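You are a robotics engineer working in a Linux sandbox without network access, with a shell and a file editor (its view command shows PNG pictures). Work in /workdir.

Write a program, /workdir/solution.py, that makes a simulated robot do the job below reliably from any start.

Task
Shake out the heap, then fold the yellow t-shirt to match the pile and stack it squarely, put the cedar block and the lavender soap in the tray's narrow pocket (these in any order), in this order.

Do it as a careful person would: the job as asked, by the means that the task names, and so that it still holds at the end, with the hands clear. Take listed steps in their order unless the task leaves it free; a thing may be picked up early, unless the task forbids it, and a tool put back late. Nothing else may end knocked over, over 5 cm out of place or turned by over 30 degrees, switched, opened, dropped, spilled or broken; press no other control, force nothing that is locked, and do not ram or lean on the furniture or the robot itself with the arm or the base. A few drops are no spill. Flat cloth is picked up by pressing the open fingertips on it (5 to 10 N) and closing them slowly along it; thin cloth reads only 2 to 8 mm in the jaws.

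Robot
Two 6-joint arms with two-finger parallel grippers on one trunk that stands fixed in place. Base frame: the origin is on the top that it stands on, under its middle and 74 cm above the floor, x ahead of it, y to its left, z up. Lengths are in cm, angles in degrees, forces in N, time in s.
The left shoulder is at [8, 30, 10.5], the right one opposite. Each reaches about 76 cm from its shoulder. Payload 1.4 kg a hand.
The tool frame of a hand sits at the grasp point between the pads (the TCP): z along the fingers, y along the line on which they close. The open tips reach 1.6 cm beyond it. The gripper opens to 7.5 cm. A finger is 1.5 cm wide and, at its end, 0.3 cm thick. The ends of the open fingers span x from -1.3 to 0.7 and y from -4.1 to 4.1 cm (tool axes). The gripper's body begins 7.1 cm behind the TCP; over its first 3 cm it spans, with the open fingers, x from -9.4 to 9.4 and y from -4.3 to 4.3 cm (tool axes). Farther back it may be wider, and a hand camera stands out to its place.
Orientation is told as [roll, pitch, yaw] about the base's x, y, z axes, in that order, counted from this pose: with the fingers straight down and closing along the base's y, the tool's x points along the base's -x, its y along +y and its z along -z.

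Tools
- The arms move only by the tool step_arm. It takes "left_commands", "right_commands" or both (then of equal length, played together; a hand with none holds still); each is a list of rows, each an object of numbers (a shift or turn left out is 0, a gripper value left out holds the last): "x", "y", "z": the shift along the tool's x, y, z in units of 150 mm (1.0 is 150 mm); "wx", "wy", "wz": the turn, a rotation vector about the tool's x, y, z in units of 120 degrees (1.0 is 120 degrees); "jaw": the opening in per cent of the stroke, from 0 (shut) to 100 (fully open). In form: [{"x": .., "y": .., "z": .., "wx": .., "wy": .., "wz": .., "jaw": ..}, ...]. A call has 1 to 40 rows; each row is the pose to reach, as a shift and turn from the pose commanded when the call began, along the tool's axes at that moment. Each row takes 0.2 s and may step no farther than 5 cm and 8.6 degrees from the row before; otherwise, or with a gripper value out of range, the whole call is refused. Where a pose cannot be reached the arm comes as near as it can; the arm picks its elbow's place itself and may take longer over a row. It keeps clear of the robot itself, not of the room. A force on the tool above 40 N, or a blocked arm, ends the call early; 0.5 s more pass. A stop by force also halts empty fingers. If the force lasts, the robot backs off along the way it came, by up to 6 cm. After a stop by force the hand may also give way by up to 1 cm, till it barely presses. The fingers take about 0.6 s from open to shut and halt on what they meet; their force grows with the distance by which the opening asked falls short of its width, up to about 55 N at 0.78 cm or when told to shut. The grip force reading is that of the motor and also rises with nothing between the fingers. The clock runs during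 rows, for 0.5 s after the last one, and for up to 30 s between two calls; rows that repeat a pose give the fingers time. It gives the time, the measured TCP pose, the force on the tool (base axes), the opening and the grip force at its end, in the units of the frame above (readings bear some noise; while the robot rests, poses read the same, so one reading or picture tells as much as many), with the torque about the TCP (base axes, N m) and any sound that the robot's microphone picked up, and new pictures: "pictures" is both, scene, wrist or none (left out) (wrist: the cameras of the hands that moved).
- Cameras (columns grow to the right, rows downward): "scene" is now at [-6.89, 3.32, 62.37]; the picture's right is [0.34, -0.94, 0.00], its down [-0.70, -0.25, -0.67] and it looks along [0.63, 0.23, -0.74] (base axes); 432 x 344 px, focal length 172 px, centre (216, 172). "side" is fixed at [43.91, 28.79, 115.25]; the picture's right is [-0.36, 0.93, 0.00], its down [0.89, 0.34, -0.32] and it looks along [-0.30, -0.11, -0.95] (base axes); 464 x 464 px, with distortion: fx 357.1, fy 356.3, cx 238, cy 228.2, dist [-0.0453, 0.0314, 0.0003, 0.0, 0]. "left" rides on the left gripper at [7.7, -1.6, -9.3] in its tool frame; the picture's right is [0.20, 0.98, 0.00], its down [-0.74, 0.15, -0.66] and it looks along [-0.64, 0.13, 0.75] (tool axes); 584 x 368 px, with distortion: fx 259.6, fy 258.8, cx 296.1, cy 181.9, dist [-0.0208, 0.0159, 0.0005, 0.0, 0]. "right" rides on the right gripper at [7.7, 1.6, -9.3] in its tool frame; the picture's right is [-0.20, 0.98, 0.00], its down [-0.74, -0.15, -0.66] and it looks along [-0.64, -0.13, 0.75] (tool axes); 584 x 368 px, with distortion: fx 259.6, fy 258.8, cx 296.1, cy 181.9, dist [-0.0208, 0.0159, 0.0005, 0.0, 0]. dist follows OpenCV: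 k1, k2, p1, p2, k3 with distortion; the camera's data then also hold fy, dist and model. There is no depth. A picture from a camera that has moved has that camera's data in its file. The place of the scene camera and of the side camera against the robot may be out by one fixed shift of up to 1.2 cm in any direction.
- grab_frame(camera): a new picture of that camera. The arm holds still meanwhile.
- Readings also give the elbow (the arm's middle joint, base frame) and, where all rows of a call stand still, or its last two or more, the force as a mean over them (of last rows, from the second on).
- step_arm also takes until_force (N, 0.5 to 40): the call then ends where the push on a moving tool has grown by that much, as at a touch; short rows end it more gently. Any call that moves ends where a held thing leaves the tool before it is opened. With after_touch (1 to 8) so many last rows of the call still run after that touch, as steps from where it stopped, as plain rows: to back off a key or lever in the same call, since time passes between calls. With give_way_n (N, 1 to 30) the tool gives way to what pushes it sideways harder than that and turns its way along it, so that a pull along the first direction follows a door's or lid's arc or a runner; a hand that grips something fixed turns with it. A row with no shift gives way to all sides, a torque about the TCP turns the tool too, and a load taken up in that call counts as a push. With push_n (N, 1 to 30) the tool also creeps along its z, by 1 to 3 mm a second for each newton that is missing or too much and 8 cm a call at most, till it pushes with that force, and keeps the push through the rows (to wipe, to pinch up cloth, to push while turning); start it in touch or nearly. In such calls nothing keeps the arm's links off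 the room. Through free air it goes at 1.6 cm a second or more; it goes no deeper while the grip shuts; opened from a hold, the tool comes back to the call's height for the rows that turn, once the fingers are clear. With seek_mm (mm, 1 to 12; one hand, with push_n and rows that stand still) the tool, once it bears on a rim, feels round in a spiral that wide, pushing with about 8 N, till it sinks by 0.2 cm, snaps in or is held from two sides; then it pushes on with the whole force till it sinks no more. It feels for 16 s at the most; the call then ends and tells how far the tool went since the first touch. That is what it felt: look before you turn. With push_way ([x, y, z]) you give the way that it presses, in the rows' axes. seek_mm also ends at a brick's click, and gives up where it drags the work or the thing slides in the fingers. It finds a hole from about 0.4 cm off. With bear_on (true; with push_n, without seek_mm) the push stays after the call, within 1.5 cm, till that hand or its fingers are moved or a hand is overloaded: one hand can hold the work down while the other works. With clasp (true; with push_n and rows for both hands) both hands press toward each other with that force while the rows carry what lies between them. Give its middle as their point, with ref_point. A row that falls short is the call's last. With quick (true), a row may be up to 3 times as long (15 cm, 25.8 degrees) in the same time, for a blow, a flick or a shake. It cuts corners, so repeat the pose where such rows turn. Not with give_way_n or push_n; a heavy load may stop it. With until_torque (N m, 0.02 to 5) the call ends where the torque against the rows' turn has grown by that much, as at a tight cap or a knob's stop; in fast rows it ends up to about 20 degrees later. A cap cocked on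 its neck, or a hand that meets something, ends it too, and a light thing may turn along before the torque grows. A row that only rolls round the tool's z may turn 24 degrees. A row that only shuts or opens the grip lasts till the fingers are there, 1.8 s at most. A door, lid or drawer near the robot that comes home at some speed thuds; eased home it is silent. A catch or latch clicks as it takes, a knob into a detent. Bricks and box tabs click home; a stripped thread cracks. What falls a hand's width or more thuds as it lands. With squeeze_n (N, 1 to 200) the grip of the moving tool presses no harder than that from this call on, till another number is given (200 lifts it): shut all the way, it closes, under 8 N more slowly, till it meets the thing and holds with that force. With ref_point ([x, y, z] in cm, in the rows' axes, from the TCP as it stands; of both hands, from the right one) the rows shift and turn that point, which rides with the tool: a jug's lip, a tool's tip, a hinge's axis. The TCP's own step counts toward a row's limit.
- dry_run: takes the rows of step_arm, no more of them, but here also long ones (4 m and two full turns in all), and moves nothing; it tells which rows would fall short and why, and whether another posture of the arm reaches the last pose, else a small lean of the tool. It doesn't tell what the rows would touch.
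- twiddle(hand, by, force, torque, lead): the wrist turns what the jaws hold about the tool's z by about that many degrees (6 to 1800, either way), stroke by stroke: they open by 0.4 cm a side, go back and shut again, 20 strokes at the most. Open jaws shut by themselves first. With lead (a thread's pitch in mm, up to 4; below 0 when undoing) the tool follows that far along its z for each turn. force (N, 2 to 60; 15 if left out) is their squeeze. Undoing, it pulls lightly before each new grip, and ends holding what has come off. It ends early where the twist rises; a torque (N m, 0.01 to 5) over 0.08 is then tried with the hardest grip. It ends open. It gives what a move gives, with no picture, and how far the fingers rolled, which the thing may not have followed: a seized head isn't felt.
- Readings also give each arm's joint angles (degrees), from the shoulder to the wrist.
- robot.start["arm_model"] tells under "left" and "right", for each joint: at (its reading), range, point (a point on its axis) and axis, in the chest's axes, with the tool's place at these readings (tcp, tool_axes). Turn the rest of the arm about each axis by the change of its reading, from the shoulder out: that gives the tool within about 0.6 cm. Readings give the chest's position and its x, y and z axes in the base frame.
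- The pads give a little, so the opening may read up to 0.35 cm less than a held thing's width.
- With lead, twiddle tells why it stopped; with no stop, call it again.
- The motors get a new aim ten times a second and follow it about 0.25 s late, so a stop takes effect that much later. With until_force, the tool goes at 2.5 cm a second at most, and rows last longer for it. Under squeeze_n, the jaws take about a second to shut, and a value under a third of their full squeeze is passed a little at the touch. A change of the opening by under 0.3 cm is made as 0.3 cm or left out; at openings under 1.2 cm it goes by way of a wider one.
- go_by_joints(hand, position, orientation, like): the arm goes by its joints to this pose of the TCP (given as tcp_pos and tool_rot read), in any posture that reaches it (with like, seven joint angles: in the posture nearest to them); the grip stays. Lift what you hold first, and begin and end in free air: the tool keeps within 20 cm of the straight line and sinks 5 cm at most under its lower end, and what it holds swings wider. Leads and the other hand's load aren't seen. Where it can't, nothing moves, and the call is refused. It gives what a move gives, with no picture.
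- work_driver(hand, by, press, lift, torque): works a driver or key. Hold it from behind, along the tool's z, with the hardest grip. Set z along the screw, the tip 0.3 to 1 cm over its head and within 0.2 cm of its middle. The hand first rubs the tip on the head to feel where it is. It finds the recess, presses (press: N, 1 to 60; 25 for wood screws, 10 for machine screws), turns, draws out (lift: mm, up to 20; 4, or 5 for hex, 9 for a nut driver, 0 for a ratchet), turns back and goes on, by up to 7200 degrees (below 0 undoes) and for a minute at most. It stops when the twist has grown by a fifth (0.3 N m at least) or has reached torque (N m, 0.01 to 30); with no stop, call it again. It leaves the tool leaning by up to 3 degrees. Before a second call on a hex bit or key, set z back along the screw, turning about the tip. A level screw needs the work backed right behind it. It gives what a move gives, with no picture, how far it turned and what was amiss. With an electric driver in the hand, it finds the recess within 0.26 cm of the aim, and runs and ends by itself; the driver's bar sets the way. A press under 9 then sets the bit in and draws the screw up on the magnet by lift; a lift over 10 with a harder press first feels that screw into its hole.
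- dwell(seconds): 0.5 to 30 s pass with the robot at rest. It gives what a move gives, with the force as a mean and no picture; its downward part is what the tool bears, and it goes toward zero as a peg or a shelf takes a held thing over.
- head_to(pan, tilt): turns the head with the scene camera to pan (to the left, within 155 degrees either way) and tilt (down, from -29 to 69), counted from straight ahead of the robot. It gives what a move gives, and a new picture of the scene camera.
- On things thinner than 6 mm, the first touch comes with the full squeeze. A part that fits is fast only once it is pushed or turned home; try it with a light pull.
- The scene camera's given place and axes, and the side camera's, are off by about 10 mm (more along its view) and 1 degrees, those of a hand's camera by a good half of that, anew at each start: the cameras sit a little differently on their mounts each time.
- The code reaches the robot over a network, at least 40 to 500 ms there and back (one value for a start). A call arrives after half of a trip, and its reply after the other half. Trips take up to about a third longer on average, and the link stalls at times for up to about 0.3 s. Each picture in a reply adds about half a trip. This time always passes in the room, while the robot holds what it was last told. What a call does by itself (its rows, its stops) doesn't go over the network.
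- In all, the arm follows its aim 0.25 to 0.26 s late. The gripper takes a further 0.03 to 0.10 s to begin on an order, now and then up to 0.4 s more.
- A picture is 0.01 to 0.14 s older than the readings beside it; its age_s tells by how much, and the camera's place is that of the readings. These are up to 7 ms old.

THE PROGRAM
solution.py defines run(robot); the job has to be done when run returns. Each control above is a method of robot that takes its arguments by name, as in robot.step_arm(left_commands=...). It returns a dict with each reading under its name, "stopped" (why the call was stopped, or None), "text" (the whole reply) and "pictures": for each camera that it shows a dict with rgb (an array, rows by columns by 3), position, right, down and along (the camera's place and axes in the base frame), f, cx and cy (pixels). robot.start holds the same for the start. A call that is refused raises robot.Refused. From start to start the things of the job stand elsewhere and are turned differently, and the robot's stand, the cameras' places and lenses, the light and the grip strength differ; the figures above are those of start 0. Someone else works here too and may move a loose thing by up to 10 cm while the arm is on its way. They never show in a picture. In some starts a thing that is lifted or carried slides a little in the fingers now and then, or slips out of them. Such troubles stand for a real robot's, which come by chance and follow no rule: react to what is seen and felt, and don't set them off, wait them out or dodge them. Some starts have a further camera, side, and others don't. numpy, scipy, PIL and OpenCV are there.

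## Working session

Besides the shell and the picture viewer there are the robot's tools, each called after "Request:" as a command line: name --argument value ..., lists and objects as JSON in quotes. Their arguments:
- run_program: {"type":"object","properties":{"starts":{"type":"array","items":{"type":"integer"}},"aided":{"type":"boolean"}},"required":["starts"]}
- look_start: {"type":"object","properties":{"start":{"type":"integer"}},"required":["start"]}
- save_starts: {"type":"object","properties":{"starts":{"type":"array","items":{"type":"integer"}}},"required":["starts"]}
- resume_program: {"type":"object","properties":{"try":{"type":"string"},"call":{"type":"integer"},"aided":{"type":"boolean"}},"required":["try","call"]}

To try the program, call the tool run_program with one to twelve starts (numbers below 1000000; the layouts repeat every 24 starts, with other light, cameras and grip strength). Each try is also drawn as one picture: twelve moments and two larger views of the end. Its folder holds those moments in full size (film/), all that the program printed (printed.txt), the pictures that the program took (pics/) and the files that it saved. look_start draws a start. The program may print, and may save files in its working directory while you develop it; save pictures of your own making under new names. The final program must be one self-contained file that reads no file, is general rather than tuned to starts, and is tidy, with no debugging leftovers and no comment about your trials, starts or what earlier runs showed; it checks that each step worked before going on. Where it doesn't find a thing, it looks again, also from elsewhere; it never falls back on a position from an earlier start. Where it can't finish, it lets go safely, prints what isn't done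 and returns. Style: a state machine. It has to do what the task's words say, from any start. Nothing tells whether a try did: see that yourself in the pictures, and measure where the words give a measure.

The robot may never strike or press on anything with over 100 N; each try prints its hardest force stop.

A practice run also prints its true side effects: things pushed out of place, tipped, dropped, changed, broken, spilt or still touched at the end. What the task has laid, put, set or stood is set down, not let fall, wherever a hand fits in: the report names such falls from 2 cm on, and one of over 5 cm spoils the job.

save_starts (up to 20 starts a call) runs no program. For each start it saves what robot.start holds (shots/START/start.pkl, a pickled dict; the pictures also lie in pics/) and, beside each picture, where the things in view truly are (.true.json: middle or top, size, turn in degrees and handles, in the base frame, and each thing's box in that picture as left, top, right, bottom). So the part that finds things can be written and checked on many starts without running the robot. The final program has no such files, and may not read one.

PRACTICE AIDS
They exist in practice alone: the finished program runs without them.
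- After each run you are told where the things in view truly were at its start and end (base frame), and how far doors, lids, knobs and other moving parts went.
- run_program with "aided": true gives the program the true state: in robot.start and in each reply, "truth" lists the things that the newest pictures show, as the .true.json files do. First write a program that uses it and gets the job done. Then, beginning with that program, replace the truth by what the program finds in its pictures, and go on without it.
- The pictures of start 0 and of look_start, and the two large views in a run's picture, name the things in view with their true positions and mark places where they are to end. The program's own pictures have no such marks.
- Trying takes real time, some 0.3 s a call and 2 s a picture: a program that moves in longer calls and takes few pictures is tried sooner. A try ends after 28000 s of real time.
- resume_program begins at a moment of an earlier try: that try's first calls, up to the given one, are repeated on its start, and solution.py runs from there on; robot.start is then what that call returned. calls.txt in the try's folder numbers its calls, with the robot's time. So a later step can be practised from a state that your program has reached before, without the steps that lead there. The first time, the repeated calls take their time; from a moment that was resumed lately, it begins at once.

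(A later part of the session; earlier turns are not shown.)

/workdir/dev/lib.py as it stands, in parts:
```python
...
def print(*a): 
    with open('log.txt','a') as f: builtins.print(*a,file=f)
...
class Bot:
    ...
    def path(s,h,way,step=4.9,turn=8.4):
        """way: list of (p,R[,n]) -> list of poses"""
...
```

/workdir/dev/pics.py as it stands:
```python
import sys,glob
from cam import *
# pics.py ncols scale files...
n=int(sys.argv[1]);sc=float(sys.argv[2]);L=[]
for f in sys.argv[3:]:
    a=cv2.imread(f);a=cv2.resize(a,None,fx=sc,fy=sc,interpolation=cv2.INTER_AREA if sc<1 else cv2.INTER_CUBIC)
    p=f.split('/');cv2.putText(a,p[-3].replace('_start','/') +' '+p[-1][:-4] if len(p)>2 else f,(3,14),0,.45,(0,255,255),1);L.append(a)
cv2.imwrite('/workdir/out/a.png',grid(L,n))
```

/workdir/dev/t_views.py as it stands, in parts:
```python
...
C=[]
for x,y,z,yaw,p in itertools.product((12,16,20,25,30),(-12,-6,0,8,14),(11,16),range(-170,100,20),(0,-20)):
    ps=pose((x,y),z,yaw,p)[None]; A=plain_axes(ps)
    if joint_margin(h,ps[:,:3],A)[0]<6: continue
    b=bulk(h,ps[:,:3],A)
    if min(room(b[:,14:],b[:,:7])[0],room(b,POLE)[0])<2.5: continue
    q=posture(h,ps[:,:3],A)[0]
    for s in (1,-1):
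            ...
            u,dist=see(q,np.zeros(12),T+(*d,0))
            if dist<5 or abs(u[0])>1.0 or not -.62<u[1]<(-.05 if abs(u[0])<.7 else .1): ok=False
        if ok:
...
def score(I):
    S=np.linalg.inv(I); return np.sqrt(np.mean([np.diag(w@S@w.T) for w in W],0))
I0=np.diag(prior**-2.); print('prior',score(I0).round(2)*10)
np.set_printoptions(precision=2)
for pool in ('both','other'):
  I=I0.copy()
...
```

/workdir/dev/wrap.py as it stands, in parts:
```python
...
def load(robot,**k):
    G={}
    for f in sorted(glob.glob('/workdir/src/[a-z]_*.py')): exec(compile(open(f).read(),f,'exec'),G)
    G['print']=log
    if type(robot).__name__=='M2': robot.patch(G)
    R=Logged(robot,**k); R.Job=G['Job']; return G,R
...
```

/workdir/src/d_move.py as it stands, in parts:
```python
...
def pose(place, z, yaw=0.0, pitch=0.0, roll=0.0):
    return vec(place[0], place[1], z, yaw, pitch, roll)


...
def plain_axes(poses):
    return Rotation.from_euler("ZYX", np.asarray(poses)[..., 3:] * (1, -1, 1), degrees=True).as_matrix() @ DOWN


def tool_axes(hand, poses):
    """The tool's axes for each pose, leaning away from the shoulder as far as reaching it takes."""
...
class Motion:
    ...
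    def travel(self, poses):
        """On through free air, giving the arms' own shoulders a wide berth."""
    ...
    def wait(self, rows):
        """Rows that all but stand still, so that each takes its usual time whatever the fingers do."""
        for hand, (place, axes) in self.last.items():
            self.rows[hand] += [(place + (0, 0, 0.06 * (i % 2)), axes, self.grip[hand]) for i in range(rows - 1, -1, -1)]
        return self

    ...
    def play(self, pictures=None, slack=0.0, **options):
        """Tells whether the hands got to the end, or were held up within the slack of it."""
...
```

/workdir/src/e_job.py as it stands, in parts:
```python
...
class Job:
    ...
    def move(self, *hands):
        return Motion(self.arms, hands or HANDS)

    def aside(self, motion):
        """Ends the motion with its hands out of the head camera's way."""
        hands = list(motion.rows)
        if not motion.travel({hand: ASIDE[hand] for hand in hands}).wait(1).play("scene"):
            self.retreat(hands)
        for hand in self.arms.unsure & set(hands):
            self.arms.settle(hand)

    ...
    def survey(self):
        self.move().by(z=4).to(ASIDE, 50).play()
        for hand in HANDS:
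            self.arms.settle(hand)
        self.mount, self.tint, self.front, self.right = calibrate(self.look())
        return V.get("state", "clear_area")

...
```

```bash
cd /workdir/dev; python3 - <<'E'
s=open('t_views.py').read()
s=s.replace("not -.62<u[1]<(-.05 if abs(u[0])<.7 else .1)","not -.66<u[1]<(-.2 if abs(u[0])<.15 else 0 if abs(u[0])<.3 else .4)").replace("abs(u[0])>1.0","abs(u[0])>1.05")
s=s.replace("(12,16,20,25,30),(-12,-6,0,8,14),(11,16),range(-170,100,20),(0,-20)","(13,16,20,25),(-16,-10,-4,4,10,16),(11,16,24),range(-180,100,20),(0,-20)").replace("A=plain_axes(ps)","A=tool_axes(h,ps)").replace("[0]<6:","[0]<2.5:").replace("<2.5: continue\n    q","<2: continue\n    q")
open('t_views.py','w').write(s)
E
python3 t_views.py
```

```text
518
prior [7.8 8.  3.6]
[  13.  -16.   24. -160.    0.    0.] -1 32 [0.31 0.3  0.35]
[ 13. -10.  11. -40. -20.   0.] -1 22 [0.19 0.24 0.33]
[ 16. -10.  11.  40.   0.   0.] 1 31 [0.17 0.18 0.29]
[  13.   -4.   11. -180.  -20.    0.] -1 27 [0.15 0.15 0.27]
[  20.   16.   24. -160.  -20.    0.] 1 31 [0.14 0.14 0.26]
[ 13.  10.  16. -40. -20.   0.] -1 33 [0.13 0.13 0.26]
[  13.  -16.   11. -100.  -20.    0.] -1 21 [0.12 0.13 0.25]
[  13.  -16.   24. -160.    0.    0.] -1 32 [0.31 0.3  0.35]
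[ 13. -10.  11. -40. -20.   0.] -1 22 [0.19 0.24 0.33]
[  13.   16.   16. -180.  -20.    0.] -1 38 [0.17 0.19 0.32]
[ 13. -16.  24.  40. -20.   0.] -1 33 [0.15 0.16 0.3 ]
[  13.  -16.   24. -140.  -20.    0.] -1 29 [0.14 0.15 0.29]
[ 13.   4.  11. -80.   0.   0.] -1 33 [0.13 0.14 0.27]
[  13.  -16.   24. -140.  -20.    0.] -1 29 [0.13 0.13 0.26]
```

```bash
cd /workdir/dev; python3 - <<'E'
s=open('t_views.py').read()
s=s.replace("(13,16,20,25),(-16,-10,-4,4,10,16),(11,16,24),range(-180,100,20),(0,-20)","(15,17,20),(-14,-9,-4,2,8,14),(11,15,22),range(-160,70,15),(0,-15)").replace("<2: continue\n    q","<3.2: continue\n    q")
s=s.replace("abs(u[0])>1.05","abs(u[0])>1.0").replace("-.66<u[1]","-.62<u[1]").replace("(-.2 if abs(u[0])<.15 else 0 if abs(u[0])<.3 else .4)","(-.2 if abs(u[0])<.25 else 0 if abs(u[0])<.45 else .35)")
s=s[:s.index("for pool")]+'''
from collections import defaultdict
rng=np.random.default_rng(0); best=[]
for t in range(6):
    S=list(rng.integers(len(C),size=4))
    for it in range(3):
        for k in range(4):
            I=I0+sum(C[j][2] for i,j in enumerate(S) if i!=k)
            S[k]=min(range(len(C)),key=lambda j:(score(I+C[j][2])**2)@(1,1,.3)+1e-5*C[j][3]+1*(j in S[:k]+S[k+1:]))
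    print([(C[j][0][:5].astype(int).tolist(),C[j][1]) for j in S],score(I0+sum(C[j][2] for j in S)))
'''
open('t_views.py','w').write(s)
E
python3 t_views.py
```

```text
269
prior [7.8 8.  3.6]
[([15, -4, 11, -55, -15], -1), ([15, 14, 22, -160, -15], 1), ([15, -9, 22, 35, -15], 1), ([15, -14, 22, -145, -15], -1)] [0.17 0.16 0.27]
[([15, 14, 15, -160, 0], -1), ([15, -4, 11, -55, -15], -1), ([15, -14, 22, -145, -15], -1), ([20, -9, 11, 50, 0], 1)] [0.16 0.17 0.29]
[([15, -9, 22, 35, -15], 1), ([15, -14, 22, -145, -15], -1), ([15, -4, 11, -55, -15], -1), ([15, 14, 22, -160, -15], 1)] [0.17 0.16 0.27]
[([15, -14, 22, -145, 0], -1), ([15, -4, 11, -55, -15], -1), ([20, -9, 11, 50, 0], 1), ([15, 14, 22, -160, -15], 1)] [0.17 0.16 0.27]
[([20, -9, 11, 50, 0], 1), ([15, -4, 11, -55, -15], -1), ([15, 14, 15, -160, 0], -1), ([15, -14, 22, -145, -15], -1)] [0.16 0.17 0.29]
[([15, -14, 22, -145, -15], -1), ([15, 14, 22, -160, -15], 1), ([15, -4, 11, -55, -15], -1), ([15, -9, 22, 35, -15], 1)] [0.17 0.16 0.27]
```

```bash
cd /workdir; cat > dev/exp_views.py <<'E'
import sys; sys.path.insert(0,'/workdir/dev')
from wrap import *
import pickle
@safe
def run(robot):
    G,R=load(robot,side=False); globals().update({k:v for k,v in G.items() if k not in('run','print') and not k.startswith('__')})
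    job=Job(R); job.survey(); D=[]
    for hand in HANDS:
        s=SIDE[hand]
        job.move(hand).jaw(0).travel({hand:pose((26,s*12),13,s*40)}).play()
        for x,y,z,yaw,p in ((17,12,12,50,0),(20,-9,12,50,0),(15,-4,12,-55,-15),(15,-12,12,-100,0),(15,-14,22,-145,0),(15,14,15,-160,0),(15,14,22,-160,-15)):
            job.move(hand).travel({hand:pose((x,s*y),z,s*yaw,p)}).wait(2).play('wrist'); r=job.arms.reading
            D.append(dict(hand=hand,reading={k:v for k,v in r.items() if k.startswith(hand)},pic=r['pictures'][hand]))
        job.move(hand).travel({hand:pose((26,s*20),15,-s*60)}).play(); job.aside(job.move(hand))
    pickle.dump(D,open('views.pkl','wb'))
E
cp dev/exp_views.py solution.py
```

```text
(no output)
```

Request:
run_program --starts '[29,32,38,48,45,26]' --aided true

```text
start 29: the program ran to its end; ended at 48 s after 24 calls; force stops 0; side effects: none; picture: runs/034_start29/film.png
truly, at the start (base frame, cm): yellow t-shirt middle [22.5, 1.1, 3.2], its own corners (two of the hem, then the upper outer ends) [[30.4, 0.5, 0.1], [23.1, 0.7, 0.1], [18.8, 11.5, 0.1], [26.9, -7.2, 0.1]], the middle of its top edge [14.5, 4.4, 0.5], 21% lying open; cedar block middle [33.6, -22.3, 1.0], turned 118.0 degrees; tray's narrow pocket top [10.7, 58.2, 0.4], turned 91.0 degrees; lavender soap middle [22.1, -19.7, 1.0], turned 118.0 degrees; folded t-shirt middle [28.3, 58.6, 3.6], turned 91.0 degrees; folded t-shirt middle [27.5, 58.4, 1.5], turned 90.0 degrees; drawer tray middle [24.9, 58.4, 1.3], turned 91.0 degrees
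truly, at the end (base frame, cm): yellow t-shirt middle [22.5, 1.1, 3.2], its own corners (two of the hem, then the upper outer ends) [[30.4, 0.5, 0.1], [23.1, 0.7, 0.1], [18.8, 11.5, 0.1], [26.9, -7.2, 0.1]], the middle of its top edge [14.5, 4.4, 0.5], 21% lying open; cedar block middle [33.6, -22.3, 1.0], turned 118.0 degrees; tray's narrow pocket top [10.7, 58.2, 0.4], turned 91.0 degrees; lavender soap middle [22.1, -19.7, 1.0], turned 118.0 degrees; folded t-shirt middle [28.3, 58.6, 3.6], turned 91.0 degrees; folded t-shirt middle [27.5, 58.4, 1.5], turned 90.0 degrees; drawer tray middle [24.9, 58.4, 1.3], turned 91.0 degrees

start 32: the program ran to its end; ended at 44 s after 24 calls; force stops 0; side effects: none; picture: runs/034_start32/film.png
truly, at the start (base frame, cm): yellow t-shirt middle [35.0, -0.3, 3.2], its own corners (two of the hem, then the upper outer ends) [[43.0, -0.5, 0.1], [35.7, -0.7, 0.1], [31.0, 10.0, 0.1], [39.8, -8.4, 0.1]], the middle of its top edge [26.9, 2.7, 0.5], 20% lying open; cedar block middle [36.6, -24.4, 1.0], turned 73.0 degrees; tray's narrow pocket top [13.3, 53.0, 0.4], turned 90.0 degrees; lavender soap middle [28.6, -26.4, 1.0], turned 76.0 degrees; folded t-shirt middle [30.9, 53.3, 3.6], turned 91.0 degrees; folded t-shirt middle [30.1, 53.1, 1.5], turned 89.0 degrees; drawer tray middle [27.5, 53.1, 1.3], turned 90.0 degrees
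truly, at the end (base frame, cm): yellow t-shirt middle [35.0, -0.3, 3.2], its own corners (two of the hem, then the upper outer ends) [[43.0, -0.5, 0.1], [35.7, -0.7, 0.1], [31.0, 10.0, 0.1], [39.8, -8.4, 0.1]], the middle of its top edge [26.9, 2.7, 0.5], 20% lying open; cedar block middle [36.6, -24.4, 1.0], turned 73.0 degrees; tray's narrow pocket top [13.3, 53.0, 0.4], turned 90.0 degrees; lavender soap middle [28.6, -26.4, 1.0], turned 76.0 degrees; folded t-shirt middle [30.9, 53.3, 3.6], turned 91.0 degrees; drawer tray middle [27.5, 53.1, 1.3], turned 90.0 degrees; folded t-shirt middle [30.1, 53.1, 1.5], turned 89.0 degrees

start 38: the program ran to its end; ended at 42 s after 24 calls; force stops 0; side effects: none; picture: runs/034_start38/film.png
truly, at the start (base frame, cm): yellow t-shirt middle [30.9, -0.4, 3.2], its own corners (two of the hem, then the upper outer ends) [[38.8, -1.1, 0.1], [31.5, -0.8, 0.1], [27.4, 10.1, 0.1], [35.2, -8.8, 0.1]], the middle of its top edge [22.9, 3.1, 0.5], 21% lying open; cedar block middle [36.5, -26.5, 1.0], turned 94.0 degrees; tray's narrow pocket top [12.5, 54.1, 0.4], turned 89.0 degrees; lavender soap middle [26.8, -27.1, 1.0], turned 84.0 degrees; folded t-shirt middle [30.1, 54.1, 3.6], turned 90.0 degrees; folded t-shirt middle [29.3, 54.0, 1.5], turned 88.0 degrees; drawer tray middle [26.7, 53.9, 1.3], turned 89.0 degrees
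truly, at the end (base frame, cm): yellow t-shirt middle [30.9, -0.4, 3.2], its own corners (two of the hem, then the upper outer ends) [[38.8, -1.1, 0.1], [31.5, -0.8, 0.1], [27.4, 10.1, 0.1], [35.2, -8.8, 0.1]], the middle of its top edge [22.9, 3.1, 0.5], 21% lying open; cedar block middle [36.5, -26.5, 1.0], turned 94.0 degrees; tray's narrow pocket top [12.5, 54.1, 0.4], turned 89.0 degrees; lavender soap middle [26.8, -27.1, 1.0], turned 84.0 degrees; folded t-shirt middle [30.1, 54.1, 3.6], turned 90.0 degrees; drawer tray middle [26.7, 53.9, 1.3], turned 89.0 degrees; folded t-shirt middle [29.3, 54.0, 1.5], turned 88.0 degrees

start 48: the program ran to its end; ended at 50 s after 24 calls; force stops 0; side effects: none; picture: runs/034_start48/film.png
truly, at the start (base frame, cm): yellow t-shirt middle [27.8, 14.9, 3.2], its own corners (two of the hem, then the upper outer ends) [[35.7, 15.4, 0.1], [28.5, 14.5, 0.1], [22.8, 24.7, 0.1], [33.3, 7.2, 0.1]], the middle of its top edge [19.4, 17.1, 0.5], 20% lying open; cedar block middle [36.3, -16.6, 1.0], turned 81.0 degrees; tray's narrow pocket top [16.3, 63.0, 0.4], turned 90.0 degrees; lavender soap middle [28.9, -13.7, 1.0], turned 62.0 degrees; folded t-shirt middle [33.9, 63.2, 3.6], turned 91.0 degrees; folded t-shirt middle [33.1, 63.1, 1.5], turned 89.0 degrees; drawer tray middle [30.5, 63.0, 1.3], turned 90.0 degrees
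truly, at the end (base frame, cm): yellow t-shirt middle [27.8, 14.9, 3.2], its own corners (two of the hem, then the upper outer ends) [[35.7, 15.4, 0.1], [28.5, 14.5, 0.1], [22.8, 24.7, 0.1], [33.3, 7.2, 0.1]], the middle of its top edge [19.4, 17.1, 0.5], 20% lying open; cedar block middle [36.3, -16.6, 1.0], turned 81.0 degrees; tray's narrow pocket top [16.3, 63.0, 0.4], turned 90.0 degrees; lavender soap middle [28.9, -13.7, 1.0], turned 62.0 degrees; folded t-shirt middle [33.9, 63.2, 3.6], turned 91.0 degrees; drawer tray middle [30.5, 63.0, 1.3], turned 90.0 degrees; folded t-shirt middle [33.1, 63.1, 1.5], turned 89.0 degrees

start 45: the program ran to its end; ended at 48 s after 24 calls; force stops 0; side effects: none; picture: runs/034_start45/film.png
truly, at the start (base frame, cm): yellow t-shirt middle [18.5, 2.8, 3.2], its own corners (two of the hem, then the upper outer ends) [[26.0, 5.3, 0.1], [19.2, 2.6, 0.1], [11.1, 11.1, 0.1], [25.8, -3.2, 0.1]], the middle of its top edge [9.8, 2.8, 0.5], 20% lying open; cedar block middle [33.8, -22.5, 1.0], turned 81.0 degrees; tray's narrow pocket top [11.3, 58.0, 0.4], turned 90.0 degrees; lavender soap middle [24.0, -22.9, 1.0], turned 84.0 degrees; folded t-shirt middle [28.9, 58.2, 3.6], turned 91.0 degrees; folded t-shirt middle [28.1, 58.1, 1.5], turned 89.0 degrees; drawer tray middle [25.5, 58.0, 1.3], turned 90.0 degrees
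truly, at the end (base frame, cm): yellow t-shirt middle [18.5, 2.7, 3.1], its own corners (two of the hem, then the upper outer ends) [[26.0, 5.3, 0.1], [19.2, 2.6, 0.1], [11.1, 11.1, 0.1], [25.8, -3.2, 0.1]], the middle of its top edge [9.8, 2.8, 0.5], 20% lying open; cedar block middle [33.8, -22.5, 1.0], turned 81.0 degrees; tray's narrow pocket top [11.3, 58.0, 0.4], turned 90.0 degrees; lavender soap middle [24.0, -22.9, 1.0], turned 84.0 degrees; folded t-shirt middle [28.9, 58.2, 3.6], turned 91.0 degrees; folded t-shirt middle [28.1, 58.1, 1.5], turned 89.0 degrees; drawer tray middle [25.5, 58.0, 1.3], turned 90.0 degrees

start 26: the program ran to its end; ended at 42 s after 24 calls; force stops 0; side effects: none; picture: runs/034_start26/film.png
truly, at the start (base frame, cm): yellow t-shirt middle [13.9, 5.1, 3.2], its own corners (two of the hem, then the upper outer ends) [[21.8, 5.5, 0.1], [14.6, 4.7, 0.1], [9.0, 15.0, 0.1], [19.3, -2.7, 0.1]], the middle of its top edge [5.5, 7.4, 0.5], 20% lying open; cedar block middle [23.2, -14.5, 1.0], turned 89.0 degrees; tray's narrow pocket top [1.3, 63.0, 0.4], turned 90.0 degrees; lavender soap middle [13.6, -18.6, 1.0], turned 63.0 degrees; folded t-shirt middle [18.9, 63.2, 3.6], turned 91.0 degrees; folded t-shirt middle [18.1, 63.1, 1.5], turned 89.0 degrees; drawer tray middle [15.5, 63.0, 1.3], turned 90.0 degrees
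truly, at the end (base frame, cm): yellow t-shirt middle [13.9, 5.0, 3.2], its own corners (two of the hem, then the upper outer ends) [[21.8, 5.5, 0.1], [14.6, 4.7, 0.1], [9.0, 15.0, 0.1], [19.3, -2.7, 0.1]], the middle of its top edge [5.5, 7.4, 0.5], 21% lying open; cedar block middle [23.2, -14.5, 1.0], turned 89.0 degrees; tray's narrow pocket top [1.3, 63.0, 0.4], turned 90.0 degrees; lavender soap middle [13.6, -18.6, 1.0], turned 63.0 degrees; folded t-shirt middle [18.9, 63.2, 3.6], turned 91.0 degrees; folded t-shirt middle [18.1, 63.1, 1.5], turned 89.0 degrees; drawer tray middle [15.5, 63.0, 1.3], turned 90.0 degrees
```

```bash
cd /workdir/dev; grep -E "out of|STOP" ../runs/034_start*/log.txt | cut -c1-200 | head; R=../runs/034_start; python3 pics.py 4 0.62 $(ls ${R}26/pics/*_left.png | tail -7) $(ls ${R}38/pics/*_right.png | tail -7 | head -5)
```

```text
(no output)
```

View /workdir/out/a.png

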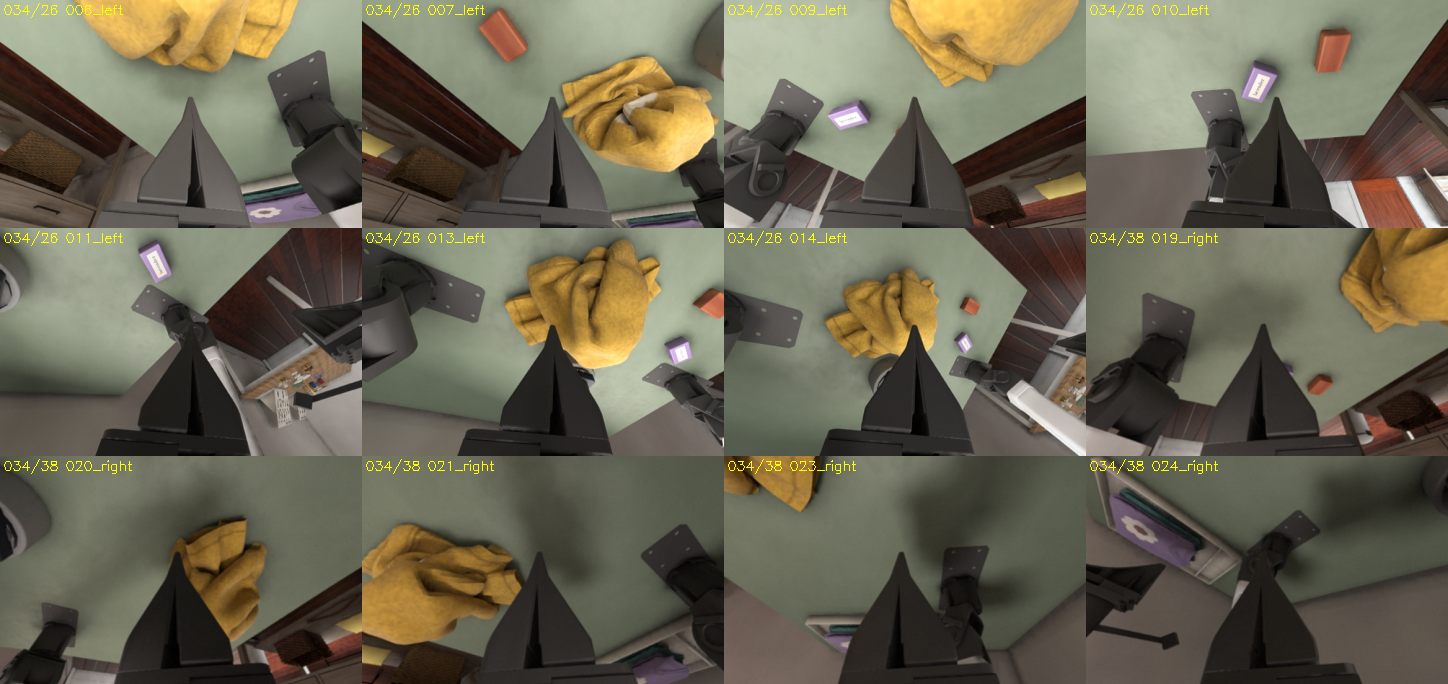

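```bash
cd /workdir; ls; ls dev src; wc -l src/*.py
```

```text
dev
out
pics
runs
shots
solution.py
src
start0
dev:
G.py
__pycache__
body.py
bulk.py
cam.py
e_job_015.py
e_job_019.py
e_job_024.py
e_job_028.py
e_job_031.py
e_job_032.py
ed.py
exp009.py
exp017.py
exp019.py
exp_hand.py
exp_views.py
gapcheck.py
kin.py
lib.py
limit.py
mock.py
mock2.py
mot.py
orth.py
ov.py
pics.py
probe_sol.py
rec.pkl
sheet.py
shut.sh
strip.py
stub_main.py
t_cal.py
t_chk.py
t_fit.py
t_hand.py
t_heap.py
t_map.py
t_map2.py
t_map3.py
t_opt.py
t_opt2.py
t_opt3.py
t_opt4.py
t_opt5.py
t_probe.py
t_probe2.py
t_s1.py
t_small.py
t_tip.py
t_tray.py
t_two.py
t_views.py
t_wrist.py
wrap.py
zoom.py

src:
a_head.py
b_see.py
c_shape.py
d_move.py
e_job.py
   43 src/a_head.py
  200 src/b_see.py
   69 src/c_shape.py
  197 src/d_move.py
  601 src/e_job.py
 1110 total
```

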